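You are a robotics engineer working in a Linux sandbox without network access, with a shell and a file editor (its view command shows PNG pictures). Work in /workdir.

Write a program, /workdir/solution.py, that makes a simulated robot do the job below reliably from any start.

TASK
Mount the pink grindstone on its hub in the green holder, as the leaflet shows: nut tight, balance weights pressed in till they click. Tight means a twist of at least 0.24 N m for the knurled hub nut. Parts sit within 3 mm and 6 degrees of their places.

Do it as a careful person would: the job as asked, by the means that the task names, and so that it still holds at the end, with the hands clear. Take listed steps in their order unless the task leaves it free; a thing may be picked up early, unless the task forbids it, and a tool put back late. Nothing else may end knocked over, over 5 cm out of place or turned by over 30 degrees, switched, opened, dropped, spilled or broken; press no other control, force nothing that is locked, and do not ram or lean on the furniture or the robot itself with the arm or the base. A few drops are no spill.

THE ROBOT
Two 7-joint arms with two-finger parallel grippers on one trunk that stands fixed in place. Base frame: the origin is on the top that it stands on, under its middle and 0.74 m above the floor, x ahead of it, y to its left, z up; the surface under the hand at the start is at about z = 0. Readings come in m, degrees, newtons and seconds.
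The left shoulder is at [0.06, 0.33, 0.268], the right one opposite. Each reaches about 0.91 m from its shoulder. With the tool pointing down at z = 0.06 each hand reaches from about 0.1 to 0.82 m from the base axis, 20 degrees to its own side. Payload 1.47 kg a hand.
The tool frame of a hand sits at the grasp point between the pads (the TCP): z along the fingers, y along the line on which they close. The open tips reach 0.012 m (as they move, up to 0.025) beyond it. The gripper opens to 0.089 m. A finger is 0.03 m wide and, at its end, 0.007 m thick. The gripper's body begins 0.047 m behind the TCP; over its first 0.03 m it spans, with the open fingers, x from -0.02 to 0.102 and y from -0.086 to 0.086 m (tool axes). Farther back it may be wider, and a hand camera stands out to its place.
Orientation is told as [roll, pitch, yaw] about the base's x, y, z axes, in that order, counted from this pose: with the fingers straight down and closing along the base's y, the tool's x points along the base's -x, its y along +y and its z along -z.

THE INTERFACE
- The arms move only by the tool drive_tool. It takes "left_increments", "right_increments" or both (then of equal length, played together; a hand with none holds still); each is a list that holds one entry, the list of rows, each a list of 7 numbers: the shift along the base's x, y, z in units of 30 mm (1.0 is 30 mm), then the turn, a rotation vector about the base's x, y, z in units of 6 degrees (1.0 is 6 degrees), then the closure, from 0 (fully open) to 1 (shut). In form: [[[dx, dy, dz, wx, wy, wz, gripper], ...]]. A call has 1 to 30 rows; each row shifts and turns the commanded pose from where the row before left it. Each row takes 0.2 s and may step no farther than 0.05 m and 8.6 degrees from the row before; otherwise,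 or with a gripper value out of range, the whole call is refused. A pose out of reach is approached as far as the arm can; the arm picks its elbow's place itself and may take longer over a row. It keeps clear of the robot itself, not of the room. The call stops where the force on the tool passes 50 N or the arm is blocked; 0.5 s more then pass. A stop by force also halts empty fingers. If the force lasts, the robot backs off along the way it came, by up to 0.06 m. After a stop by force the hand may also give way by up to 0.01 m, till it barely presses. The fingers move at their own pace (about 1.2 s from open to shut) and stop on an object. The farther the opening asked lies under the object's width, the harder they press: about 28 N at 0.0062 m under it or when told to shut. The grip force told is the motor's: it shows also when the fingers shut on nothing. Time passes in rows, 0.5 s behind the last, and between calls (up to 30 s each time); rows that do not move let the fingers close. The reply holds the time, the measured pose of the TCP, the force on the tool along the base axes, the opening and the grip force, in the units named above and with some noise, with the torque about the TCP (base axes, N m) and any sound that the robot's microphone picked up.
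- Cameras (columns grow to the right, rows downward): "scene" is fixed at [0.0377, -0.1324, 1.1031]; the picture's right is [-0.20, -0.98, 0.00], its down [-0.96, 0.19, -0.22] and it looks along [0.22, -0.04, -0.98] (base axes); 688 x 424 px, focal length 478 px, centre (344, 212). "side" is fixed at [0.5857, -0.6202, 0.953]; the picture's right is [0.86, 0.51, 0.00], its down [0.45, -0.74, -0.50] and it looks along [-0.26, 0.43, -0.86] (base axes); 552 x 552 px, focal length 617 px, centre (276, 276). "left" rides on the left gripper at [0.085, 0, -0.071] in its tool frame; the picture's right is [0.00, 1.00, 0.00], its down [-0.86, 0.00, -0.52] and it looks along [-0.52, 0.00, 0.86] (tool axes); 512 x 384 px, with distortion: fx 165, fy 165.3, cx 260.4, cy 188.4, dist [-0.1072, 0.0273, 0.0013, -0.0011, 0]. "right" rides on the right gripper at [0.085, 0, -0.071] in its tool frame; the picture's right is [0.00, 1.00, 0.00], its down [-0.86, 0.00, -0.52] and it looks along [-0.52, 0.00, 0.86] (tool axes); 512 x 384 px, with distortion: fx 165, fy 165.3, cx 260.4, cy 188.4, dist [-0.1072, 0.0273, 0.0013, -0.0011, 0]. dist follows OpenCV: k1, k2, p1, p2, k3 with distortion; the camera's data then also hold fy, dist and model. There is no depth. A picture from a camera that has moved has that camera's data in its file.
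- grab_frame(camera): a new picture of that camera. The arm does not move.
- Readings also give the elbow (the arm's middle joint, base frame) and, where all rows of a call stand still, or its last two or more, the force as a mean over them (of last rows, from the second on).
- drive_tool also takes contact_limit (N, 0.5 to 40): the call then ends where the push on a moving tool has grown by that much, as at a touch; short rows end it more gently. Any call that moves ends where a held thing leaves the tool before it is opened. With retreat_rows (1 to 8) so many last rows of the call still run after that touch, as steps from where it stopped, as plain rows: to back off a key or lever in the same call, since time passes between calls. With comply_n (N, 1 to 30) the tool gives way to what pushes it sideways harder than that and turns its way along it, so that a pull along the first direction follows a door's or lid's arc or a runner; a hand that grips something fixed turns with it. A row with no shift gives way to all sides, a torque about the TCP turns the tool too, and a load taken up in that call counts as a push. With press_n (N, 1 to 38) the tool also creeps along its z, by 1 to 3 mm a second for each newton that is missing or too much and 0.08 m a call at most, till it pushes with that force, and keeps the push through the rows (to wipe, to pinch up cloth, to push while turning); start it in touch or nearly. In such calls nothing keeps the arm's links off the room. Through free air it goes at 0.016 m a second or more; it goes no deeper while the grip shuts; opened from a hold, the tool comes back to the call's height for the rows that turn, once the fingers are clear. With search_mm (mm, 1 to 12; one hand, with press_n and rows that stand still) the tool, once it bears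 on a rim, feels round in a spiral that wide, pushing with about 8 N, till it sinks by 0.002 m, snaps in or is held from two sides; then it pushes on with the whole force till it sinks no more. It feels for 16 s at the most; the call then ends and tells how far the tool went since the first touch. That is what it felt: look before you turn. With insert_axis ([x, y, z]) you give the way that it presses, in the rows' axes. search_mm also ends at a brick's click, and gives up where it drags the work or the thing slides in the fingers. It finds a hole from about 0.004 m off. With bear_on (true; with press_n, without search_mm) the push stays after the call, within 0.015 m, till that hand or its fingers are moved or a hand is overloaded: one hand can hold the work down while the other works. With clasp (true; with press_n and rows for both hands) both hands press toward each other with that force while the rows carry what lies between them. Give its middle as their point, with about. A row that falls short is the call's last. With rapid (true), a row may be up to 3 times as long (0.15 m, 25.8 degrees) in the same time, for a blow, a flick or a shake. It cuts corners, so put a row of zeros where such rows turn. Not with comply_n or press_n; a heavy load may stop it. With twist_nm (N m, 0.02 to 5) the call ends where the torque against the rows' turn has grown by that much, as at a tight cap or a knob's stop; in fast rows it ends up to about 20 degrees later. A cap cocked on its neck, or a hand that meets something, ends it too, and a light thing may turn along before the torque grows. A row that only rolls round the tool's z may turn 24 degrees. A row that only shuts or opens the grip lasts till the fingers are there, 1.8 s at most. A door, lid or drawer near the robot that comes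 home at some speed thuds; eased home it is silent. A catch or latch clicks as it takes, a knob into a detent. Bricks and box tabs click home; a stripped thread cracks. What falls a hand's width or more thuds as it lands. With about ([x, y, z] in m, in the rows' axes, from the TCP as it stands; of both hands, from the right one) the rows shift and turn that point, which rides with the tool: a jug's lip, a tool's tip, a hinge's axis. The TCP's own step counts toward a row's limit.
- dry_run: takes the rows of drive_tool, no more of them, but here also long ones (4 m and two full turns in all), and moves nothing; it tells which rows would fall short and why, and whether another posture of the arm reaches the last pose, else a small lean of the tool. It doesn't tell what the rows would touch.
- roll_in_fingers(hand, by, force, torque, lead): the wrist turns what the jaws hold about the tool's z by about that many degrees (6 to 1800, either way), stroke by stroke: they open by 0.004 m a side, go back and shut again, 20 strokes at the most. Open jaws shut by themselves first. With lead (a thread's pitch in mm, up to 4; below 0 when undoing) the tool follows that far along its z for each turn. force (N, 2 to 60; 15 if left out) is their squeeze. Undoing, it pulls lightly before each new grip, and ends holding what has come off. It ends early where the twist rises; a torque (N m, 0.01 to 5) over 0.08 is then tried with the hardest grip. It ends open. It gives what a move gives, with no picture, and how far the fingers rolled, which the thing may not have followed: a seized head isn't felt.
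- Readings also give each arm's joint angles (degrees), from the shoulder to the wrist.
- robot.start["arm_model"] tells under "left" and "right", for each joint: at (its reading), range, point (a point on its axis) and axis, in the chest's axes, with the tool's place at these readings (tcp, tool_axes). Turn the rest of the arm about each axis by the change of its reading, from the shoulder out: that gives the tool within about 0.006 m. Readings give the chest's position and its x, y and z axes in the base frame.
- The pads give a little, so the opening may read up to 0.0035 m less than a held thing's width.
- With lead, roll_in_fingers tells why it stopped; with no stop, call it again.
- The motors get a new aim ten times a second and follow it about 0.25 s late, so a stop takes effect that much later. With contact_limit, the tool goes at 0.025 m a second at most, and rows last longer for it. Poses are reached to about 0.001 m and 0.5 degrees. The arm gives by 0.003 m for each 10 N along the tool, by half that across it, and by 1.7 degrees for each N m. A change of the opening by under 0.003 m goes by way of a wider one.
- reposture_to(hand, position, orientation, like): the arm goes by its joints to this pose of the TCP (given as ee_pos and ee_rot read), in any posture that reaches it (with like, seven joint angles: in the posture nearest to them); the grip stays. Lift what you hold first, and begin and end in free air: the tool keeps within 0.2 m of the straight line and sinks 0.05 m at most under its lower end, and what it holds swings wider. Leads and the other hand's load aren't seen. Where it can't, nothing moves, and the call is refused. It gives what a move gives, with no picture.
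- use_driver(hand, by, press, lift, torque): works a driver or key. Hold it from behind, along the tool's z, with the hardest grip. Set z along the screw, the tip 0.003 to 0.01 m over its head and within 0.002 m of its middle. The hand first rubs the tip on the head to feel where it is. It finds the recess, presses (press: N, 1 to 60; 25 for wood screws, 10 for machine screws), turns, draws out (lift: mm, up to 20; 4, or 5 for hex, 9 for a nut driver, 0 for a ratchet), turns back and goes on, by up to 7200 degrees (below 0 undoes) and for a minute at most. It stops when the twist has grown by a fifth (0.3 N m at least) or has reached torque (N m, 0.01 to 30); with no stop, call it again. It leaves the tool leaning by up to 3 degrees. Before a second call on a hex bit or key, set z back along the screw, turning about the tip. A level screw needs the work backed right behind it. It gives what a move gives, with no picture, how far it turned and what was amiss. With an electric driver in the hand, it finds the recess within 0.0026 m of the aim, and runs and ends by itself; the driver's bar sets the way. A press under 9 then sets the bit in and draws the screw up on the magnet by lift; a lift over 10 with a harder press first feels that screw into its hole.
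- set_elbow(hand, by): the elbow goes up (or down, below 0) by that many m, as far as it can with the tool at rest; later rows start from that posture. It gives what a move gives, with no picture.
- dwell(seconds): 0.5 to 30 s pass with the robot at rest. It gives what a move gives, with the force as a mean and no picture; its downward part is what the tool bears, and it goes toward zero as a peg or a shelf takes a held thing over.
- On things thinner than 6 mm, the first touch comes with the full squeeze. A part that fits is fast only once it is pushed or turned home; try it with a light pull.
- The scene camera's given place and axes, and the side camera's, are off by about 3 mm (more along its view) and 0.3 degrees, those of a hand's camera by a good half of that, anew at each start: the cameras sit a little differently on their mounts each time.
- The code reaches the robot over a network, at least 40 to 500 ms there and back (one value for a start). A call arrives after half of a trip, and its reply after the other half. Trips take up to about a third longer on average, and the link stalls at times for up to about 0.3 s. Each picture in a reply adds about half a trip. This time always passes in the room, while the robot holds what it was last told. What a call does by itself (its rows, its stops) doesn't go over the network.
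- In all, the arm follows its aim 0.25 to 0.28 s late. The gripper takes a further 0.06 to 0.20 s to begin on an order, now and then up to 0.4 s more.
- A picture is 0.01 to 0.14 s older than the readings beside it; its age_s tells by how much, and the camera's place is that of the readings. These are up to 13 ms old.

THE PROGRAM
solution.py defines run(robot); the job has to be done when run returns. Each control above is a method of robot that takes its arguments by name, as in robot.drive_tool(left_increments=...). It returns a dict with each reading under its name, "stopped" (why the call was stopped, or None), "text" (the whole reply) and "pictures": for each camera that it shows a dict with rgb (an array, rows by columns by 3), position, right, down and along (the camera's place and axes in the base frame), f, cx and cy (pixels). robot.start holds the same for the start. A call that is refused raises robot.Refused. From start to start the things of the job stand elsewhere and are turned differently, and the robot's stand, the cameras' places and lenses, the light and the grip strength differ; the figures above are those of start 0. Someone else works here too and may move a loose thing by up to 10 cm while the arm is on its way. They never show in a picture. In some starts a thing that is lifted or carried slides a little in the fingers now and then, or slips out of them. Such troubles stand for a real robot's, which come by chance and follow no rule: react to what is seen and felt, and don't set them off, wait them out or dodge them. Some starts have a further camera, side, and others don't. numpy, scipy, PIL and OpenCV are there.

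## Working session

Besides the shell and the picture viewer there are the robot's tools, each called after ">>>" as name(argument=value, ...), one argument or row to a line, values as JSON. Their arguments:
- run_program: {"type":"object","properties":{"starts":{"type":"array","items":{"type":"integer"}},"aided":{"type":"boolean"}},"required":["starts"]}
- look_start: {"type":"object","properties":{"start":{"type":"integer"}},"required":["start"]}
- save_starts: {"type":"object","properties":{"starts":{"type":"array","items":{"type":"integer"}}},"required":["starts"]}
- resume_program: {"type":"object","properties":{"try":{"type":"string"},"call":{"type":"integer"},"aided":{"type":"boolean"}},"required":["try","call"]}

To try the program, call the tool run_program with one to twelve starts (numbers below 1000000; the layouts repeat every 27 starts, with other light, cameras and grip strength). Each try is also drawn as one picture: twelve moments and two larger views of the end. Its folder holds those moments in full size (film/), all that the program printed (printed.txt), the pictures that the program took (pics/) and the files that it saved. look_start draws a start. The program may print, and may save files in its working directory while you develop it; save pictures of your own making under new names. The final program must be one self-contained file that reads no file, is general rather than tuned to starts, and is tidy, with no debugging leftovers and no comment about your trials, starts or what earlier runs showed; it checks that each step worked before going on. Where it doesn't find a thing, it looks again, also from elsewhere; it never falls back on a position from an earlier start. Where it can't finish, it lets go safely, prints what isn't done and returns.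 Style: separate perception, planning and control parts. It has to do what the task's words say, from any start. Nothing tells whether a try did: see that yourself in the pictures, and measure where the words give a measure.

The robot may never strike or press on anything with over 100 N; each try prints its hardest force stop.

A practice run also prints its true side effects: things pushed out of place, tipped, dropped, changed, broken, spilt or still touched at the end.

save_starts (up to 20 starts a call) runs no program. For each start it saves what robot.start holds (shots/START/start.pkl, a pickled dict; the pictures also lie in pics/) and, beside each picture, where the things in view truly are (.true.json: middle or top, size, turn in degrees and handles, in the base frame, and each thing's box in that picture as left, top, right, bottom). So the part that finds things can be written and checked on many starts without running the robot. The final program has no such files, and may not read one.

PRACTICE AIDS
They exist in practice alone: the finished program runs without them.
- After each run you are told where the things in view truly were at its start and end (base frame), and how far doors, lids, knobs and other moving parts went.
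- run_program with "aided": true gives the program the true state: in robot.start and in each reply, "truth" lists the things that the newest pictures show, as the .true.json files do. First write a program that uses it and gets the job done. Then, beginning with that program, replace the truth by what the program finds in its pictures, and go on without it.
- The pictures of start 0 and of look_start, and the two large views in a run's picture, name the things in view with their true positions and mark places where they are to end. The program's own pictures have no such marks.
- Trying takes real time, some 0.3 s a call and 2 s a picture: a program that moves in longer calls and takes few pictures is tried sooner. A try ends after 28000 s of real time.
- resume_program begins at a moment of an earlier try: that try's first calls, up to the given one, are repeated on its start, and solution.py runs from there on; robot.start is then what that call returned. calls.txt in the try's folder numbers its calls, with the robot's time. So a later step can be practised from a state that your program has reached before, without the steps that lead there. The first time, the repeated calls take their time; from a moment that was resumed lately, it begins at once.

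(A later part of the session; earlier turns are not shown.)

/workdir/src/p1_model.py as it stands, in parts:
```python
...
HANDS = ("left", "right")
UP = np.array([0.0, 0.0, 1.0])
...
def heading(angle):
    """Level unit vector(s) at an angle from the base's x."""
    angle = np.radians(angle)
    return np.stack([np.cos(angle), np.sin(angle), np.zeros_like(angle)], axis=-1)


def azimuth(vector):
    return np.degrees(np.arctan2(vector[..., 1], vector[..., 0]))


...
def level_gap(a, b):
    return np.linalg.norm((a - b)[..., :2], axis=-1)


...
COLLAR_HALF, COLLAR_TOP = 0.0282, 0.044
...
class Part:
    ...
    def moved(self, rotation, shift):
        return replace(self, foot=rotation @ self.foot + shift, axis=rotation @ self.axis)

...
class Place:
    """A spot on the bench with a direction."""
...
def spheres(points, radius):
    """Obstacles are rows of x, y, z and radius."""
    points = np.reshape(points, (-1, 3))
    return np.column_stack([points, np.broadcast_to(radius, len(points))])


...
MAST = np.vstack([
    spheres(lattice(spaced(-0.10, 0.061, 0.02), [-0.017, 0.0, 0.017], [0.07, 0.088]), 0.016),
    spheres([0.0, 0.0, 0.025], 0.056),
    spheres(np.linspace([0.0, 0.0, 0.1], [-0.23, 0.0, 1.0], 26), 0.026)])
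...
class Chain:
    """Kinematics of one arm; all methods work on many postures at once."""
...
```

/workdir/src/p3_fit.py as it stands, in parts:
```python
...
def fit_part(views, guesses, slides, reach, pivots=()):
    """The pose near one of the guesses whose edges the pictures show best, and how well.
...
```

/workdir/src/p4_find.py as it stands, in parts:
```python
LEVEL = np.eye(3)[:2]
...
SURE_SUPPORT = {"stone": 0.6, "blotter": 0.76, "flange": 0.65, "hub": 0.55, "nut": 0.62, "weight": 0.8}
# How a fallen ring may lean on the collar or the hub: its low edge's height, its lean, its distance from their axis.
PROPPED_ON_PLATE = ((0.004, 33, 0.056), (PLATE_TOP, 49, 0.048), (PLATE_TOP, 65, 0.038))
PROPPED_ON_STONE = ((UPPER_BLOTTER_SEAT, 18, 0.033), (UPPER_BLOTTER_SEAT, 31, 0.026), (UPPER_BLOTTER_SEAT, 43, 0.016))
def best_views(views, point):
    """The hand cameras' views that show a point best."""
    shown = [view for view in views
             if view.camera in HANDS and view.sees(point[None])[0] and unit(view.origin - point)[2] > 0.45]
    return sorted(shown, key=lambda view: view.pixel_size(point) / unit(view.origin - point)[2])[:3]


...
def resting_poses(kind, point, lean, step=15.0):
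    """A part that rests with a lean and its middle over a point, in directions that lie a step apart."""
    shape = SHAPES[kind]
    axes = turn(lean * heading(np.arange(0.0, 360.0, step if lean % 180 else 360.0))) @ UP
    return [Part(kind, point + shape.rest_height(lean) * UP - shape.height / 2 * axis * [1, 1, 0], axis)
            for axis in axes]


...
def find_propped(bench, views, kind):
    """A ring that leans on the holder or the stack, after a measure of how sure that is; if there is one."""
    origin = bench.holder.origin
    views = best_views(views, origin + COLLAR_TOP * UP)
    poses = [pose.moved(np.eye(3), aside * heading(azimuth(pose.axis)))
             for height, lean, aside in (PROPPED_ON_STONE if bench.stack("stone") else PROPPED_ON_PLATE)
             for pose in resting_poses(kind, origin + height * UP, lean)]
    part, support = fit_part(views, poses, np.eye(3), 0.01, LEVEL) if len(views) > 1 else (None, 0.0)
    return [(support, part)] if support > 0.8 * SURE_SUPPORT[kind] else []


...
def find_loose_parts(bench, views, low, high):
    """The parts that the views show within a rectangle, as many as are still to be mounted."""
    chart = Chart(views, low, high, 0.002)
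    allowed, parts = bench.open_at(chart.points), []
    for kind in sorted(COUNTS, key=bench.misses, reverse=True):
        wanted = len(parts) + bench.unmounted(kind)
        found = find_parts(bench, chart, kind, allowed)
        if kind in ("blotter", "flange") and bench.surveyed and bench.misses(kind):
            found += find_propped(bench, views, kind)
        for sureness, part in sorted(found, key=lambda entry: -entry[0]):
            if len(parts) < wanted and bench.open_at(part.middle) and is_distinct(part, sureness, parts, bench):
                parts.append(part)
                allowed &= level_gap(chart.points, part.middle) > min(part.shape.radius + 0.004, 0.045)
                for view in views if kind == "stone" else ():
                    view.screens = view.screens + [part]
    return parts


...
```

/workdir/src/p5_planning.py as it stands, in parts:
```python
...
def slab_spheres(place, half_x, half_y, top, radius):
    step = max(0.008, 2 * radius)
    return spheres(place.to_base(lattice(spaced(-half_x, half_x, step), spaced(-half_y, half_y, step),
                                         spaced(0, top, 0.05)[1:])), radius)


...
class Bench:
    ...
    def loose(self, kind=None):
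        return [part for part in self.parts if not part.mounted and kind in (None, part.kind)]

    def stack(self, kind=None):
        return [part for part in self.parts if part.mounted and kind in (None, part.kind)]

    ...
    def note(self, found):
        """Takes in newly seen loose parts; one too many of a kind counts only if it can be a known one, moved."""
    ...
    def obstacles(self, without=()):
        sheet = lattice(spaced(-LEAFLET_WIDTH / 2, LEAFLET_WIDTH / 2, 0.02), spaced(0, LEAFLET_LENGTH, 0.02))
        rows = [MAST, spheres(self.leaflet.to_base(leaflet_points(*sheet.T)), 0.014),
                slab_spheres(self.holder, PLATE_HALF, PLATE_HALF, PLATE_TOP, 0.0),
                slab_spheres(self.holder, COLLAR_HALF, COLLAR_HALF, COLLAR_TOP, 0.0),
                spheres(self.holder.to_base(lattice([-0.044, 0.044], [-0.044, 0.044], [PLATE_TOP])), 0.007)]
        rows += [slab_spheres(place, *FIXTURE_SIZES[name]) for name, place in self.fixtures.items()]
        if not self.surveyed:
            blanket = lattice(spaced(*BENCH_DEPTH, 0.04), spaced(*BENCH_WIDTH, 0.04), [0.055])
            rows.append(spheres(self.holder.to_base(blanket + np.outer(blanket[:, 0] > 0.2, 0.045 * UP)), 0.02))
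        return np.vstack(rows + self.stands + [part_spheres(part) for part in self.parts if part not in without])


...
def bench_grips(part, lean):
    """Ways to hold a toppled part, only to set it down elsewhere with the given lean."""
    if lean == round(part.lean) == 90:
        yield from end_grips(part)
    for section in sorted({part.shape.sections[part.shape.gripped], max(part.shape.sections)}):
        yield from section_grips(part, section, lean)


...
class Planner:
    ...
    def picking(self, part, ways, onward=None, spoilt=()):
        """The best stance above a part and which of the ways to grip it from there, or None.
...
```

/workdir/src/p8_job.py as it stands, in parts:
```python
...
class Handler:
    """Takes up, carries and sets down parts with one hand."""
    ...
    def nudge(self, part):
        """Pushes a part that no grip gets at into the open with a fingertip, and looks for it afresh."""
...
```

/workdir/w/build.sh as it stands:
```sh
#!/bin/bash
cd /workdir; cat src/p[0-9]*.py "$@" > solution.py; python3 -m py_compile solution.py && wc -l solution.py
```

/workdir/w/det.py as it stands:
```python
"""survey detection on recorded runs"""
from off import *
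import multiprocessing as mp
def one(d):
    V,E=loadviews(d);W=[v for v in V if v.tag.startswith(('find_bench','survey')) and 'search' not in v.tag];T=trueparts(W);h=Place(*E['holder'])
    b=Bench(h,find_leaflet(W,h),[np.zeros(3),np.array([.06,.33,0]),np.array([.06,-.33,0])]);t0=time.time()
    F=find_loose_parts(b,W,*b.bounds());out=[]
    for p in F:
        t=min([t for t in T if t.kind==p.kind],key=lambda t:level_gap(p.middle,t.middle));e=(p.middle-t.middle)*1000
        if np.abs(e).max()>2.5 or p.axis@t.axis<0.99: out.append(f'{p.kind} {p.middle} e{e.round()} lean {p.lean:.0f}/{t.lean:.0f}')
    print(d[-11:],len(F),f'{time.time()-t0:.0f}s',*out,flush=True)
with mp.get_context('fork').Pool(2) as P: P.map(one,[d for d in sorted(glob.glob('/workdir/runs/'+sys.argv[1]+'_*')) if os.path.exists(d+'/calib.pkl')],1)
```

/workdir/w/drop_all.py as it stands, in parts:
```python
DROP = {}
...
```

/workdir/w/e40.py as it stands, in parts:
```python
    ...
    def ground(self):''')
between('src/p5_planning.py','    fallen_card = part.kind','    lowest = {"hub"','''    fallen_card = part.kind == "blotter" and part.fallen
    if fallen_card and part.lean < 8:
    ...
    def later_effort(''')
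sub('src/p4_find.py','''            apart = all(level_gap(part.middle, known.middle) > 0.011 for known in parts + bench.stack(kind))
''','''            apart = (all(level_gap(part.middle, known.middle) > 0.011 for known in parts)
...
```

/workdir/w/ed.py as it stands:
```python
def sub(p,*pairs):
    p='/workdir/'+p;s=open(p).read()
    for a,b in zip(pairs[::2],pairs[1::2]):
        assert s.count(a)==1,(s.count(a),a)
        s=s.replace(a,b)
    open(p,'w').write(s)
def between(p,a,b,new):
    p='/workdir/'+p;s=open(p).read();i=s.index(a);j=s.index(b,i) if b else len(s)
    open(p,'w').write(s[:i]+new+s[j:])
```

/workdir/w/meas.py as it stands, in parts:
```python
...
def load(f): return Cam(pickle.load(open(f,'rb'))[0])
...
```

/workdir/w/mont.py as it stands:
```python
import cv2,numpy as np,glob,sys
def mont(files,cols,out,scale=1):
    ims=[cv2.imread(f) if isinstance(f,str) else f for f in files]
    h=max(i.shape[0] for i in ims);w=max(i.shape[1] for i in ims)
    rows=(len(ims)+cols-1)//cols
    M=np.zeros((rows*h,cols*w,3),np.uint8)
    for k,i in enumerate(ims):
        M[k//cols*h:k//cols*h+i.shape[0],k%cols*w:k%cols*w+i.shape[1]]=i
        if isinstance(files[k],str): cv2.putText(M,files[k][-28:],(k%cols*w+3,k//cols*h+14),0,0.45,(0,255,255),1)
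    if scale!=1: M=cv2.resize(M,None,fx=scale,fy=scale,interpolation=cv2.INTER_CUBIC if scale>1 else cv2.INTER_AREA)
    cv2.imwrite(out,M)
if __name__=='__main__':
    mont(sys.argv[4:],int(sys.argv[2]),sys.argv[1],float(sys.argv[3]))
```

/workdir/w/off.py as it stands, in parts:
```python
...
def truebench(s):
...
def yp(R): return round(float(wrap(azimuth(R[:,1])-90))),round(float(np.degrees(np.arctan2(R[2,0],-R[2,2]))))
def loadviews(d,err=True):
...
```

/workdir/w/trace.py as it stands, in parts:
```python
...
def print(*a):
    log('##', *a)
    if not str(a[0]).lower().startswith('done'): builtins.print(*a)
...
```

View /tmp/a.png

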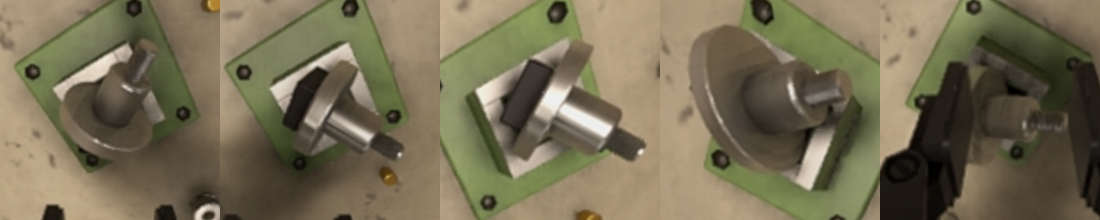

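```bash
cd /workdir/w; python3 - <<'EOF'
from ed import *
between('src/p4_find.py','# How a fallen ring','PROPPED_ON_PLATE','''# How a fallen part may lean on the holder or the stack: its low edge's height, its lean, its distance from their axis.
PROPPED_IN_SOCKET = ((0.036, 45, -0.005), (0.036, 58, 0.004), (0.036, 71, 0.012), (0.036, 84, 0.019))
''')
between('src/p4_find.py','    """A ring that leans on','    part, support = fit_part(views, poses, np.eye(3), 0.01, LEVEL) if len(views) > 1 else (None','''    """A part that leans on the holder or the stack, after a measure of how sure that is; if there is one."""
    origin = bench.holder.origin
    views = best_views(views, origin + COLLAR_TOP * UP)
    props = PROPPED_ON_STONE if bench.stack("stone") else PROPPED_IN_SOCKET if kind == "hub" else PROPPED_ON_PLATE
    poses = [pose.moved(np.eye(3), aside * heading(azimuth(pose.axis)))
             for height, lean, aside in props for pose in resting_poses(kind, origin + height * UP, lean)]
''')
sub('src/p4_find.py','if kind in ("blotter", "flange") and bench.surveyed','if kind in ("hub", "blotter", "flange") and bench.surveyed')
sub('src/p5_planning.py','''                slab_spheres(self.holder, COLLAR_HALF, COLLAR_HALF, COLLAR_TOP, 0.0),
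''','''                collar[level_gap(collar[:, :3], self.holder.origin) > 0.021],
''','''        rows = [MAST, spheres(self.leaflet''','''        collar = slab_spheres(self.holder, COLLAR_HALF, COLLAR_HALF, COLLAR_TOP, 0.0)
        rows = [MAST, spheres(self.leaflet''')
EOF
cat > c47.py <<'EOF'
from off import *
n=56%27;V,E=loadviews('/workdir/runs/036_start56');S=pickle.load(open(f'/workdir/shots/{n}/start.pkl','rb'));ch={h:Chain(S,h) for h in HANDS}
b=truebench(n);b.surveyed=True;b.holder=Place(*E['holder']);b.parts=[p for p in b.parts if p.kind!='hub'];o=b.holder.origin
vs=[v for v in V if 'search_near' in v.tag][:3];t0=time.time()
r=find_propped(b,vs,'hub');print([(s,p.middle,p.lean) for s,p in r],time.time()-t0)
F=find_loose_parts(b,vs,o-0.18,o+0.18);b.note(F);p=b.loose('hub')[0];print(p.middle,p.lean);P=Planner(ch,b)
for lean in (0,35,90,116):
    r=P.picking(p,bench_grips(p,lean));print(lean,r and (r[0].hand,yp(r[0].rotation),r[0].cost,r[1].span))
EOF
OMP_NUM_THREADS=1 python3 c47.py;  cd ..; export OMP_NUM_THREADS=1; python3 w/det.py '036'| tr '\n' ';'; python3 w/det.py '018' | tr '\n' ';'
```

```text
[(0.4707553791941429, array([ 0.32 , -0.082,  0.071]), np.float64(69.46927893694995))] 4.709351539611816
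[ 0.32  -0.082  0.071] 69.46927893694995
0 ('left', (-146, 20), np.float64(1.2953923296456304), 0.025)
35 ('right', (-146, 17), np.float64(0.8786156624481345), 0.058)
90 ('right', (-146, -10), np.float64(0.6740596719278696), 0.058)
116 ('right', (-146, -23), np.float64(0.8836144336253735), 0.058)
036_start55 9 5s;036_start56 9 10s;036_start62 9 5s;036_start64 9 7s;036_start63 9 30s;036_start65 9 29s;018_start10 9 6s;/018_start1 9 7s;018_start13 9 12s;018_start12 9 20s;018_start21 9 7s;018_start17 9 15s;018_start22 9 6s;018_start24 9 11s;/018_start3 9 10s;018_start26 9 19s;/018_start4 9 4s;/018_start9 9 9s;
```

```bash
cd /workdir/w; cat > c48.py <<'EOF'
from off import *
for d in ('035_start56','035_start54','036_start63','036_start65'):
    n=int(d[-2:])%27;V,E=loadviews('/workdir/runs/'+d)
    b=truebench(n);b.surveyed=True;b.holder=Place(*E['holder']);SURE_SUPPORT['hub']=0
    W=[v for v in V if 'search_near' in v.tag]
    for i in (0,3) if d=='035_start56' else (0,): print(d,[(round(s,2),round(p.lean)) for s,p in find_propped(b,W[i:i+3],'hub')])
EOF
OMP_NUM_THREADS=1 python3 c48.py; cat > nudge_t.py <<'EOF'

_take = Handler.take_up
def _w(self, parts, ways, onward):
    done = DROP.setdefault('nudged', set())
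    for p in parts:
        if p.kind not in DROP.get('todo', [p.kind]) and p.kind not in done and (p.fallen or p.kind == 'flange') and level_gap(p.middle, self.bench.holder.origin) > 0.03:
            done.add(p.kind); self.nudge(p)
    return _take(self, parts, ways, onward)
Handler.take_up = _w
EOF
cd ..; w/build.sh w/dbg.py w/trace.py w/drop_all.py w/nudge_t.py; awk 'length>120{print FILENAME": "FNR}' src/*
```

```text
035_start56 [(0.29, 82)]
035_start56 [(0.25, 83)]
035_start54 [(0.23, 59)]
036_start63 [(0.31, 44)]
036_start65 [(0.27, 82)]
2656 solution.py
```

>>> run_program(
  starts=[66,67,69,70,71,72],
  aided=true,
)

```text
start 66: the program ran to its end; ended at 2738 s after 1692 calls; force stops 0; side effects: none; picture: runs/037_start66/film.png
truly, at the start (base frame, m): wheel hub middle [0.067, -0.199, 0.035], turned 93.0 degrees; blue card blotter middle [0.183, 0.001, 0.021], turned -29.0 degrees; pink grindstone middle [0.487, -0.297, 0.038], turned -61.0 degrees; blue card blotter middle [0.267, -0.046, 0.021], turned -29.0 degrees; outer flange middle [0.118, -0.091, 0.006], turned -81.0 degrees; knurled hub nut middle [0.288, -0.336, 0.01], turned -94.0 degrees; brass balance weight middle [0.452, -0.068, 0.012], turned -43.0 degrees; brass balance weight middle [0.483, -0.103, 0.012], turned -165.0 degrees; brass balance weight middle [0.435, -0.519, 0.012], turned 161.0 degrees; leaflet middle [0.518, 0.079, 0.133], turned -41.0 degrees; wheel rest middle [0.487, -0.297, 0.019], turned -61.0 degrees; weight block middle [0.47, -0.392, 0.007], turned -45.0 degrees; blotter board middle [0.225, -0.022, 0.013], turned -29.0 degrees
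truly, at the end (base frame, m): wheel hub middle [0.358, -0.173, 0.066], turned 135.0 degrees; blue card blotter middle [0.358, -0.174, 0.073], turned 44.0 degrees; pink grindstone middle [0.358, -0.174, 0.065], turned -23.0 degrees; blue card blotter middle [0.358, -0.174, 0.056], turned 34.0 degrees; outer flange middle [0.078, -0.248, 0.006], turned 10.0 degrees; knurled hub nut middle [0.288, -0.336, 0.01], turned -94.0 degrees; brass balance weight middle [0.452, -0.068, 0.012], turned -43.0 degrees; brass balance weight middle [0.483, -0.103, 0.012], turned -165.0 degrees; brass balance weight middle [0.435, -0.519, 0.012], turned 161.0 degrees; blotter board middle [0.225, -0.022, 0.013], turned -29.0 degrees; leaflet middle [0.518, 0.079, 0.133], turned -41.0 degrees; weight block middle [0.47, -0.392, 0.007], turned -45.0 degrees
DROP hub 0.97 [ 0.35 -0.17  0.18]
Setback: the hub slipped out of the right hand.
DROP blotter lift [ 0.27 -0.05  0.06]
Setback: the blotter slipped out of the left hand.
DROP flange 0.30 [ 0.18 -0.13  0.15]
Setback: the flange slipped out of the left hand.
Setback: no hand could take up the flange at [ 0.078 -0.248  0.006].
Setback: no hand could take up the flange at [ 0.078 -0.248  0.006].
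Setback: no hand could take up the flange at [ 0.077 -0.248  0.006].
Setback: no hand could take up the flange at [ 0.078 -0.248  0.006].
Setback: no hand could take up the flange at [ 0.078 -0.248  0.006].
Setback: no hand could take up the flange at [ 0.078 -0.248  0.006].
Setback: no hand could take up the flange at [ 0.078 -0.248  0.006].
Setback: no hand could take up the flange at [ 0.078 -0.248  0.006].
Stopped: 9 attempts have failed. Not done: outer flange on, nut on the stud, nut tight, first weight in, second weight in, third weight in.

start 67: the program ran to its end; ended at 2048 s after 1082 calls; force stops 0; side effects: none; picture: runs/037_start67/film.png
truly, at the start (base frame, m): wheel hub middle [0.285, 0.4, 0.035], turned -32.0 degrees; blue card blotter middle [0.405, 0.295, 0.021], turned -83.0 degrees; pink grindstone middle [0.343, -0.242, 0.038], turned -78.0 degrees; blue card blotter middle [0.416, 0.199, 0.021], turned -83.0 degrees; outer flange middle [0.269, 0.156, 0.006], turned -163.0 degrees; knurled hub nut middle [0.22, -0.008, 0.01], turned -92.0 degrees; brass balance weight middle [0.206, -0.311, 0.012], turned -134.0 degrees; brass balance weight middle [0.294, -0.4, 0.012], turned -115.0 degrees; brass balance weight middle [0.417, -0.047, 0.012], turned -124.0 degrees; wheel rest middle [0.343, -0.242, 0.019], turned -78.0 degrees; weight block middle [0.255, -0.31, 0.007], turned -90.0 degrees; leaflet middle [0.575, 0.047, 0.133], turned -90.0 degrees; blotter board middle [0.411, 0.247, 0.013], turned -83.0 degrees; black crate middle [0.67, -0.485, 0.052], turned -87.0 degrees
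truly, at the end (base frame, m): wheel hub middle [0.33, -0.075, 0.066], turned -91.0 degrees; blue card blotter middle [0.33, -0.075, 0.073], turned -174.0 degrees; pink grindstone middle [0.33, -0.075, 0.065], turned -74.0 degrees; blue card blotter middle [0.331, -0.075, 0.056], turned -100.0 degrees; outer flange middle [0.33, -0.075, 0.08], turned -169.0 degrees; knurled hub nut middle [0.33, -0.075, 0.095], turned -79.0 degrees; brass balance weight middle [0.314, -0.089, 0.091], turned -21.0 degrees; brass balance weight middle [0.326, -0.053, 0.091], turned -49.0 degrees; brass balance weight middle [0.351, -0.082, 0.091], turned -146.0 degrees; weight block middle [0.255, -0.31, 0.007], turned -90.0 degrees; wheel rest middle [0.343, -0.242, 0.019], turned -78.0 degrees; blotter board middle [0.41, 0.247, 0.013], turned -83.0 degrees
DROP hub over [ 0.33 -0.08  0.18]
Setback: the hub slipped out of the left hand.
Setback: no hand could take up the hub at [-0.024 -0.082  0.021].
Setback: the hub is no longer where it was seen.
Setback: no hand could take up the hub at [ 0.734 -0.394  0.038].
Setback: no hand could take up the hub at [ 0.6   -0.592  0.021].
Setback: no hand could take up the hub at [ 0.738 -0.356  0.021].
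DROP blotter over [ 0.33 -0.08  0.14]
Setback: the blotter slipped out of the left hand.
Setback: the flange is no longer where it was seen.
DROP flange lift [0.22 0.14 0.11]
Setback: the flange slipped out of the right hand.
Setback: no hand could take up the flange at [0.22  0.142 0.006].
DROP nut lift [ 0.22 -0.01  0.07]
Setback: the nut slipped out of the left hand.
DROP weight lift [ 0.3  -0.4   0.09]
Setback: the weight slipped out of the right hand.
Setback: no hand could take up the weight at [ 0.285 -0.415  0.006].
Setback: the weight first had to be moved to where there is more room.

start 69: the program ran to its end; ended at 1963 s after 1008 calls; force stops 0; side effects: none; picture: runs/037_start69/film.png
truly, at the start (base frame, m): wheel hub middle [0.305, -0.002, 0.035], turned 6.0 degrees; blue card blotter middle [0.082, 0.075, 0.021], turned -27.0 degrees; pink grindstone middle [0.548, -0.29, 0.038], turned -61.0 degrees; blue card blotter middle [0.167, 0.032, 0.021], turned -27.0 degrees; outer flange middle [0.11, -0.092, 0.006], turned -161.0 degrees; knurled hub nut middle [0.274, -0.116, 0.01], turned 157.0 degrees; brass balance weight middle [0.49, -0.131, 0.012], turned 58.0 degrees; brass balance weight middle [0.265, -0.192, 0.012], turned -118.0 degrees; brass balance weight middle [0.42, -0.093, 0.012], turned 33.0 degrees; leaflet middle [0.553, 0.073, 0.133], turned -40.0 degrees; weight block middle [0.47, -0.393, 0.007], turned -45.0 degrees; blotter board middle [0.124, 0.054, 0.013], turned -27.0 degrees; wheel rest middle [0.548, -0.29, 0.019], turned -61.0 degrees
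truly, at the end (base frame, m): wheel hub middle [0.357, -0.173, 0.066], turned 133.0 degrees; blue card blotter middle [0.357, -0.173, 0.056], turned -65.0 degrees; pink grindstone middle [0.357, -0.173, 0.065], turned -77.0 degrees; blue card blotter middle [0.357, -0.173, 0.073], turned -79.0 degrees; outer flange middle [0.357, -0.173, 0.08], turned -3.0 degrees; knurled hub nut middle [0.357, -0.173, 0.095], turned 161.0 degrees; brass balance weight middle [0.376, -0.163, 0.091], turned 39.0 degrees; brass balance weight middle [0.338, -0.161, 0.091], turned -89.0 degrees; brass balance weight middle [0.356, -0.195, 0.091], turned -106.0 degrees; leaflet middle [0.573, 0.085, 0.133], turned -37.0 degrees; blotter board middle [0.123, 0.054, 0.013], turned -27.0 degrees; weight block middle [0.47, -0.393, 0.007], turned -45.0 degrees
DROP hub over [ 0.36 -0.17  0.18]
Setback: the hub slipped out of the left hand.
Setback: no hand could take up the hub at [ 0.306 -0.369  0.021].
Setback: the hub is no longer where it was seen.
DROP blotter 0.31 [0.2  0.03 0.14]
Setback: the blotter slipped out of the right hand.
Setback: no hand could take up the blotter at [0.211 0.02  0.014].
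Setback: the blotter slipped out of the right hand.
Setback: the blotter is no longer where it was seen.
DROP flange 0.66 [ 0.26 -0.16  0.15]
Setback: the flange slipped out of the left hand.
Setback: no hand could take up the flange at [ 0.227 -0.156  0.006].
Setback: the flange showed no holes on top.
Setback: the flange first had to be moved to where there is more room.
Setback: the flange first had to be moved to where there is more room.
DROP nut lift [ 0.26 -0.11  0.08]
Setback: the nut slipped out of the left hand.
Setback: the weight slipped out of the left hand.
Setback: no hand could take up the weight at [ 0.273 -0.225  0.006].
Setback: the weight first had to be moved to where there is more room.

start 70: the program ran to its end; ended at 1893 s after 627 calls; force stops 0; side effects: none; picture: runs/037_start70/film.png
truly, at the start (base frame, m): wheel hub middle [0.306, 0.339, 0.035], turned 113.0 degrees; blue card blotter middle [0.245, 0.134, 0.021], turned -100.0 degrees; pink grindstone middle [0.345, -0.351, 0.038], turned -81.0 degrees; blue card blotter middle [0.229, 0.04, 0.021], turned -100.0 degrees; outer flange middle [0.361, 0.039, 0.006], turned -52.0 degrees; knurled hub nut middle [0.222, -0.241, 0.01], turned 68.0 degrees; brass balance weight middle [0.134, -0.491, 0.012], turned -173.0 degrees; brass balance weight middle [0.207, -0.03, 0.012], turned -173.0 degrees; brass balance weight middle [0.364, -0.119, 0.006], turned 90.0 degrees; leaflet middle [0.531, -0.016, 0.133], turned -95.0 degrees; wheel rest middle [0.345, -0.351, 0.019], turned -81.0 degrees; weight block middle [0.205, -0.36, 0.007], turned -90.0 degrees; blotter board middle [0.237, 0.087, 0.013], turned -100.0 degrees
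truly, at the end (base frame, m): wheel hub middle [0.421, 0.035, 0.02], turned 28.0 degrees; blue card blotter middle [0.212, 0.131, 0.021], turned -93.0 degrees; pink grindstone middle [0.345, -0.351, 0.038], turned -81.0 degrees; blue card blotter middle [0.213, 0.035, 0.021], turned -90.0 degrees; outer flange middle [0.373, 0.119, 0.006], turned -26.0 degrees; knurled hub nut middle [0.222, -0.241, 0.01], turned 68.0 degrees; brass balance weight middle [0.134, -0.491, 0.012], turned -173.0 degrees; brass balance weight middle [0.207, -0.03, 0.012], turned -173.0 degrees; brass balance weight middle [0.364, -0.119, 0.006], turned 90.0 degrees; blotter board middle [0.213, 0.082, 0.013], turned -90.0 degrees; wheel rest middle [0.345, -0.351, 0.019], turned -81.0 degrees; weight block middle [0.205, -0.36, 0.007], turned -90.0 degrees; leaflet middle [0.539, -0.017, 0.133], turned -96.0 degrees; black crate middle [0.62, -0.535, 0.052], turned -87.0 degrees
DROP hub 0.84 [ 0.32 -0.08  0.2 ]
Setback: the hub slipped out of the right hand.
Setback: no hand could take up the hub at [0.42  0.035 0.021].
Setback: no hand could take up the hub at [0.247 0.134 0.034].
Setback: no hand could take up the hub at [0.432 0.026 0.021].
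Setback: the hub is no longer where it was seen.
Setback: no hand could take up the hub at [ 0.521 -0.484  0.029].
Setback: no hand could take up the hub at [ 0.53  -0.611  0.029].
Setback: the hub is no longer where it was seen.
Setback: the hub is no longer where it was seen.
Stopped: 9 attempts have failed. Not done: hub into the holder, first blotter on, stone on, second blotter on, outer flange on, nut on the stud, nut tight, first weight in, second weight in, third weight in.

start 71: the program ran to its end; ended at 665 s after 352 calls; force stops 0; side effects: none; picture: runs/037_start71/film.png
truly, at the start (base frame, m): wheel hub middle [0.161, -0.083, 0.035], turned -50.0 degrees; blue card blotter middle [0.165, 0.151, 0.021], turned -49.0 degrees; pink grindstone middle [0.512, -0.32, 0.038], turned -65.0 degrees; blue card blotter middle [0.228, 0.079, 0.021], turned -49.0 degrees; outer flange middle [0.147, -0.198, 0.006], turned 57.0 degrees; knurled hub nut middle [0.459, -0.122, 0.01], turned -172.0 degrees; brass balance weight middle [0.257, -0.099, 0.012], turned -95.0 degrees; brass balance weight middle [0.402, -0.247, 0.012], turned -47.0 degrees; brass balance weight middle [0.352, -0.369, 0.012], turned 104.0 degrees; leaflet middle [0.475, 0.059, 0.133], turned -47.0 degrees; weight block middle [0.47, -0.392, 0.007], turned -45.0 degrees; wheel rest middle [0.512, -0.32, 0.019], turned -65.0 degrees; blotter board middle [0.197, 0.115, 0.013], turned -49.0 degrees
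truly, at the end (base frame, m): wheel hub middle [0.357, -0.173, 0.066], turned -45.0 degrees; blue card blotter middle [0.21, 0.222, 0.001], turned -113.0 degrees; pink grindstone middle [0.512, -0.32, 0.038], turned -65.0 degrees; blue card blotter middle [0.213, 0.201, 0.002], turned -15.0 degrees; outer flange middle [0.147, -0.198, 0.006], turned 57.0 degrees; knurled hub nut middle [0.459, -0.122, 0.01], turned -172.0 degrees; brass balance weight middle [0.257, -0.099, 0.012], turned -95.0 degrees; brass balance weight middle [0.402, -0.247, 0.012], turned -47.0 degrees; brass balance weight middle [0.352, -0.369, 0.012], turned 104.0 degrees; blotter board middle [0.16, 0.146, 0.013], turned -47.0 degrees; leaflet middle [0.478, 0.06, 0.133], turned -47.0 degrees; weight block middle [0.47, -0.392, 0.007], turned -45.0 degrees
DROP hub lift [ 0.16 -0.08  0.11]
Setback: the hub slipped out of the left hand.
DROP blotter 0.17 [0.23 0.11 0.15]
Setback: the blotter slipped out of the right hand.
Setback: no hand could take up the blotter at [0.227 0.107 0.021].
Setback: the blotter is no longer where it was seen.
Setback: no hand could take up the blotter at [0.239 0.141 0.01 ].
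Setback: no hand could take up the blotter at [0.216 0.169 0.007].
Setback: the blotter slipped out of the left hand.
Setback: the blotter slipped out of the left hand.
Setback: the blotter slipped out of the left hand.
Setback: the blotter slipped out of the left hand.
Stopped: 9 attempts have failed. Not done: first blotter on, stone on, second blotter on, outer flange on, nut on the stud, nut tight, first weight in, second weight in, third weight in.

start 72: the program ran to its end; ended at 1532 s after 586 calls; force stops 0; side effects: none; picture: runs/037_start72/film.png
truly, at the start (base frame, m): wheel hub middle [0.313, -0.32, 0.035], turned -46.0 degrees; blue card blotter middle [0.208, -0.006, 0.021], turned -16.0 degrees; pink grindstone middle [0.534, -0.246, 0.038], turned -44.0 degrees; blue card blotter middle [0.3, -0.033, 0.021], turned -16.0 degrees; outer flange middle [0.133, -0.229, 0.006], turned 135.0 degrees; knurled hub nut middle [0.151, -0.094, 0.01], turned 153.0 degrees; brass balance weight middle [0.244, -0.328, 0.012], turned 167.0 degrees; brass balance weight middle [0.596, -0.332, 0.012], turned -72.0 degrees; brass balance weight middle [0.43, -0.286, 0.012], turned -158.0 degrees; leaflet middle [0.527, 0.059, 0.133], turned -44.0 degrees; weight block middle [0.47, -0.393, 0.007], turned -45.0 degrees; blotter board middle [0.254, -0.02, 0.013], turned -16.0 degrees; wheel rest middle [0.534, -0.246, 0.019], turned -44.0 degrees
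truly, at the end (base frame, m): wheel hub middle [0.152, -0.387, 0.02], turned 147.0 degrees; blue card blotter middle [0.208, -0.006, 0.021], turned -16.0 degrees; pink grindstone middle [0.534, -0.246, 0.038], turned -44.0 degrees; blue card blotter middle [0.3, -0.033, 0.021], turned -16.0 degrees; outer flange middle [0.133, -0.229, 0.006], turned 135.0 degrees; knurled hub nut middle [0.151, -0.094, 0.01], turned 153.0 degrees; brass balance weight middle [0.192, -0.406, 0.006], turned 146.0 degrees; brass balance weight middle [0.596, -0.332, 0.012], turned -72.0 degrees; brass balance weight middle [0.43, -0.286, 0.012], turned -158.0 degrees; wheel rest middle [0.534, -0.246, 0.019], turned -44.0 degrees; black crate middle [0.887, -0.223, 0.052], turned -42.0 degrees; weight block middle [0.47, -0.393, 0.007], turned -45.0 degrees; leaflet middle [0.527, 0.059, 0.133], turned -44.0 degrees
Setback: the hub is no longer where it was seen.
DROP hub 0.64 [ 0.34 -0.24  0.18]
Setback: the hub slipped out of the left hand.
Setback: no hand could take up the hub at [ 0.216 -0.016  0.021].
Setback: no hand could take up the hub at [ 0.153 -0.401  0.021].
Setback: no hand could take up the hub at [ 0.153 -0.386  0.021].
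Setback: the hub is no longer where it was seen.
Setback: no hand could take up the hub at [ 0.839 -0.082  0.021].
Setback: no hand could take up the hub at [ 0.905 -0.367  0.029].
Setback: no hand could take up the hub at [ 0.817 -0.289  0.029].
Stopped: 9 attempts have failed. Not done: hub into the holder, first blotter on, stone on, second blotter on, outer flange on, nut on the stud, nut tight, first weight in, second weight in, third weight in.
```

```bash
cd /workdir; ls; wc -l src/*; python3 w/sm.py 037 | head -150
```

```text
__pycache__
pics
runs
shots
solution.py
src
start0
w
   329 src/p1_model.py
   239 src/p2_perception.py
   194 src/p3_fit.py
   158 src/p4_find.py
   594 src/p5_planning.py
   256 src/p6_control.py
   157 src/p7_scout.py
   573 src/p8_job.py
  2500 total
66 hu:r-30 {DROP hub 0.97 [ 0.35 -0.17  0.18]} {the hub slipped out of the right hand.} !inspect hu:l-0 | bl:l0 {DROP blotter lift [ 0.27 -0.05  0.06]} {the blotter slipped out of the left hand.} search_near bl:l0 | st:-0.005 | bl:l0 | fl:l0 {DROP flange 0.30 [ 0.18 -0.13  0.15]} (thud) {the flange slipped out of the left hand.} search_near search_near !inspect nudge search_near {no hand could take up the flange at [ 0.078 -0.248  0.006]} search_bench search_near search_near search_near search_near search_near search_near search_near search_near search_near search_near search_near search_near search_near search_near search_near search_near REF REF REF feel_way REF set_aside !set_aside nudge search_near {no hand could take up the flange at [ 0.078 -0.248  0.006]} search_bench search_near search_near search_near search_near search_near search_near search_near search_near search_near search_near search_near search_near search_near search_near search_near search_near REF REF feel_way set_aside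 !set_aside nudge search_near {no hand could take up the flange at [ 0.077 -0.248  0.006]} search_bench search_near search_near search_near search_near search_near search_near search_near search_near search_near search_near search_near search_near search_near search_near search_near search_near REF REF REF feel_way REF REF REF REF feel_way REF REF set_aside !set_aside nudge search_near {no hand could take up the flange at [ 0.078 -0.248  0.006]} search_bench search_near search_near search_near search_near search_near search_near search_near search_near search_near search_near search_near search_near search_near search_near search_near search_near REF REF feel_way set_aside !set_aside nudge search_near {no hand could take up the flange at [ 0.078 -0.248  0.006]} search_bench search_near search_near search_near search_near search_near search_near search_near search_near search_near search_near search_near search_near search_near search_near search_near search_near REF REF feel_way REF set_aside !set_aside nudge search_near {no hand could take up the flange at [ 0.078 -0.248  0.006]} search_bench search_near search_near search_near search_near search_near search_near search_near search_near search_near search_near search_near search_near search_near search_near search_near search_near REF REF REF feel_way set_aside !set_aside nudge search_near {no hand could take up the flange at [ 0.078 -0.248  0.006]} search_bench search_near search_near search_near search_near search_near search_near search_near search_near search_near search_near search_near REF search_near search_near search_near search_near search_near REF REF feel_way REF REF REF REF feel_way REF set_aside !set_aside nudge search_near {no hand could take up the flange at [ 0.078 -0.248  0.006]} {Stopped: 9 attempts have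 failed. Not done: outer flange on, nut on the stud, nut tight,}
67 hu:l-15 {DROP hub over [ 0.33 -0.08  0.18]} {the hub slipped out of the left hand.} search_near !inspect search_bench set_aside nudge search_near {no hand could take up the hub at [-0.024 -0.082  0.021].} set_aside hu:l58 slid4 search_near {the hub is no longer where it was seen.} search_bench set_aside !set_aside nudge search_near {no hand could take up the hub at [ 0.734 -0.394  0.038].} search_bench set_aside !set_aside nudge search_near {no hand could take up the hub at [ 0.6   -0.592  0.021].} search_bench set_aside !set_aside nudge search_near {no hand could take up the hub at [ 0.738 -0.356  0.021].} search_bench search_near search_near set_aside hu:l41 hu:l34 slid4 !inspect hu:l20 | bl:r0 | st:-0.009 | bl:l0 {DROP blotter over [ 0.33 -0.08  0.14]} {the blotter slipped out of the left hand.} | fl:r0 search_near {the flange is no longer where it was seen.} fl:r0 {DROP flange lift [0.22 0.14 0.11]} {the flange slipped out of the right hand.} search_near nudge search_near {no hand could take up the flange at [0.22  0.142 0.006].} fl:r0 | nu:l0 {DROP nut lift [ 0.22 -0.01  0.07]} {the nut slipped out of the left hand.} search_near nu:l0 | | we:r0 {DROP weight lift [ 0.3  -0.4   0.09]} {the weight slipped out of the right hand.} search_near nudge search_near {no hand could take up the weight at [ 0.285 -0.415  0.006]} we:l28 (snap) | we:l15 srch (snap) | search_bench search_near search_near search_near search_near search_near search_near search_near search_near search_near search_near search_near search_near search_near search_near search_near search_near search_near search_near search_near search_near set_aside we:r15 {the weight first had to be moved to where there is more ro} we:r45 (snap) |
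69 hu:l0 {DROP hub over [ 0.36 -0.17  0.18]} {the hub slipped out of the left hand.} search_near !inspect search_bench set_aside nudge search_near {no hand could take up the hub at [ 0.306 -0.369  0.021].} set_aside hu:l56 search_near {the hub is no longer where it was seen.} hu:l0 | bl:r0 {DROP blotter 0.31 [0.2  0.03 0.14]} (thud) {the blotter slipped out of the right hand.} search_near search_near !inspect nudge search_near {no hand could take up the blotter at [0.211 0.02  0.014].} bl:r0 {the blotter slipped out of the right hand.} search_near bl:r0 !grasp bl:r0 !grasp bl:r0 search_near {the blotter is no longer where it was seen.} bl:r-1 | st:-0.009 | bl:l-9 | fl:l0 {DROP flange 0.66 [ 0.26 -0.16  0.15]} {the flange slipped out of the left hand.} search_near !inspect nudge search_near {no hand could take up the flange at [ 0.227 -0.156  0.006]} fl:l0 {the flange showed no holes on top.} set_aside fl:l60 REF {the flange first had to be moved to where there is more ro} set_aside fl:r-30 {the flange first had to be moved to where there is more ro} fl:r15 | nu:l15 {DROP nut lift [ 0.26 -0.11  0.08]} {the nut slipped out of the left hand.} search_near nu:l15 | | we:l0 {the weight slipped out of the left hand.} search_near nudge STOP: stopped in row 2 (left hand): the arm was blocked (arm near search_near {no hand could take up the weight at [ 0.273 -0.225  0.006]} we:l0 (snap) | we:l0 (snap) | search_bench search_near search_near search_near search_near search_near search_near search_near search_near search_near search_near search_near search_near search_near search_near search_near search_near set_aside we:l0 {the weight first had to be moved to where there is more ro} we:r45 (snap) |
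70 hu:r15 {DROP hub 0.84 [ 0.32 -0.08  0.2 ]} (thud) {the hub slipped out of the right hand.} search_near !inspect set_aside nudge search_near REF REF REF REF REF feel_way REF REF REF REF REF feel_way {no hand could take up the hub at [0.42  0.035 0.021].} set_aside !set_aside nudge search_near {no hand could take up the hub at [0.247 0.134 0.034].} search_bench search_near search_near search_near REF REF feel_way search_near set_aside !set_aside nudge search_near {no hand could take up the hub at [0.432 0.026 0.021].} search_bench search_near search_near search_near REF REF feel_way search_near search_near set_aside !set_aside nudge search_near {the hub is no longer where it was seen.} search_bench search_near search_near search_near REF REF feel_way REF feel_way search_near search_near search_near REF REF feel_way search_near set_aside !set_aside nudge search_near {no hand could take up the hub at [ 0.521 -0.484  0.029].} set_aside !set_aside nudge search_near {no hand could take up the hub at [ 0.53  -0.611  0.029].} search_bench search_near search_near search_near REF REF feel_way search_near search_near set_aside !set_aside nudge search_near {the hub is no longer where it was seen.} search_bench search_near search_near search_near REF REF feel_way search_near search_near set_aside !set_aside nudge search_near {the hub is no longer where it was seen.} {Stopped: 9 attempts have failed. Not done: hub into the holder, first blotter on, stone}
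71 hu:l0 {DROP hub lift [ 0.16 -0.08  0.11]} {the hub slipped out of the left hand.} search_near hu:l0 | bl:r0 {DROP blotter 0.17 [0.23 0.11 0.15]} (thud) {the blotter slipped out of the right hand.} search_near search_near !inspect nudge search_near {no hand could take up the blotter at [0.227 0.107 0.021].} bl:r0 search_near {the blotter is no longer where it was seen.} set_aside !set_aside nudge search_near {no hand could take up the blotter at [0.239 0.141 0.01 ].} set_aside !set_aside nudge search_near {no hand could take up the blotter at [0.216 0.169 0.007].} bl:r-35 !grasp bl:l-35 {the blotter slipped out of the left hand.} search_near bl:l-35 {the blotter slipped out of the left hand.} search_near bl:r-35 !grasp bl:l-35 {the blotter slipped out of the left hand.} search_near bl:l45 {the blotter slipped out of the left hand.} search_near {Stopped: 9 attempts have failed. Not done: first blotter on, stone on, second blotter o}
72 hu:r0 search_near {the hub is no longer where it was seen.} hu:l15 {DROP hub 0.64 [ 0.34 -0.24  0.18]} (thud) {the hub slipped out of the left hand.} search_near search_near !inspect search_bench search_near set_aside nudge search_near {no hand could take up the hub at [ 0.216 -0.016  0.021].} search_bench search_near search_near search_near set_aside !set_aside nudge search_near {no hand could take up the hub at [ 0.153 -0.401  0.021].} set_aside hu:l55 !grasp hu:l55 !grasp hu:l58 !grasp hu:l58 !grasp !set_aside nudge search_near {no hand could take up the hub at [ 0.153 -0.386  0.021].} search_bench set_aside hu:r32 search_near {the hub is no longer where it was seen.} search_bench set_aside !set_aside nudge search_near {no hand could take up the hub at [ 0.839 -0.082  0.021].} search_bench search_near search_near search_near search_near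 search_near search_near search_near search_near search_near search_near search_near search_near search_near set_aside !set_aside nudge search_near {no hand could take up the hub at [ 0.905 -0.367  0.029].} search_bench search_near search_near search_near search_near search_near search_near search_near set_aside !set_aside nudge search_near {no hand could take up the hub at [ 0.817 -0.289  0.029].} {Stopped: 9 attempts have failed. Not done: hub into the holder, first blotter on, stone}
```

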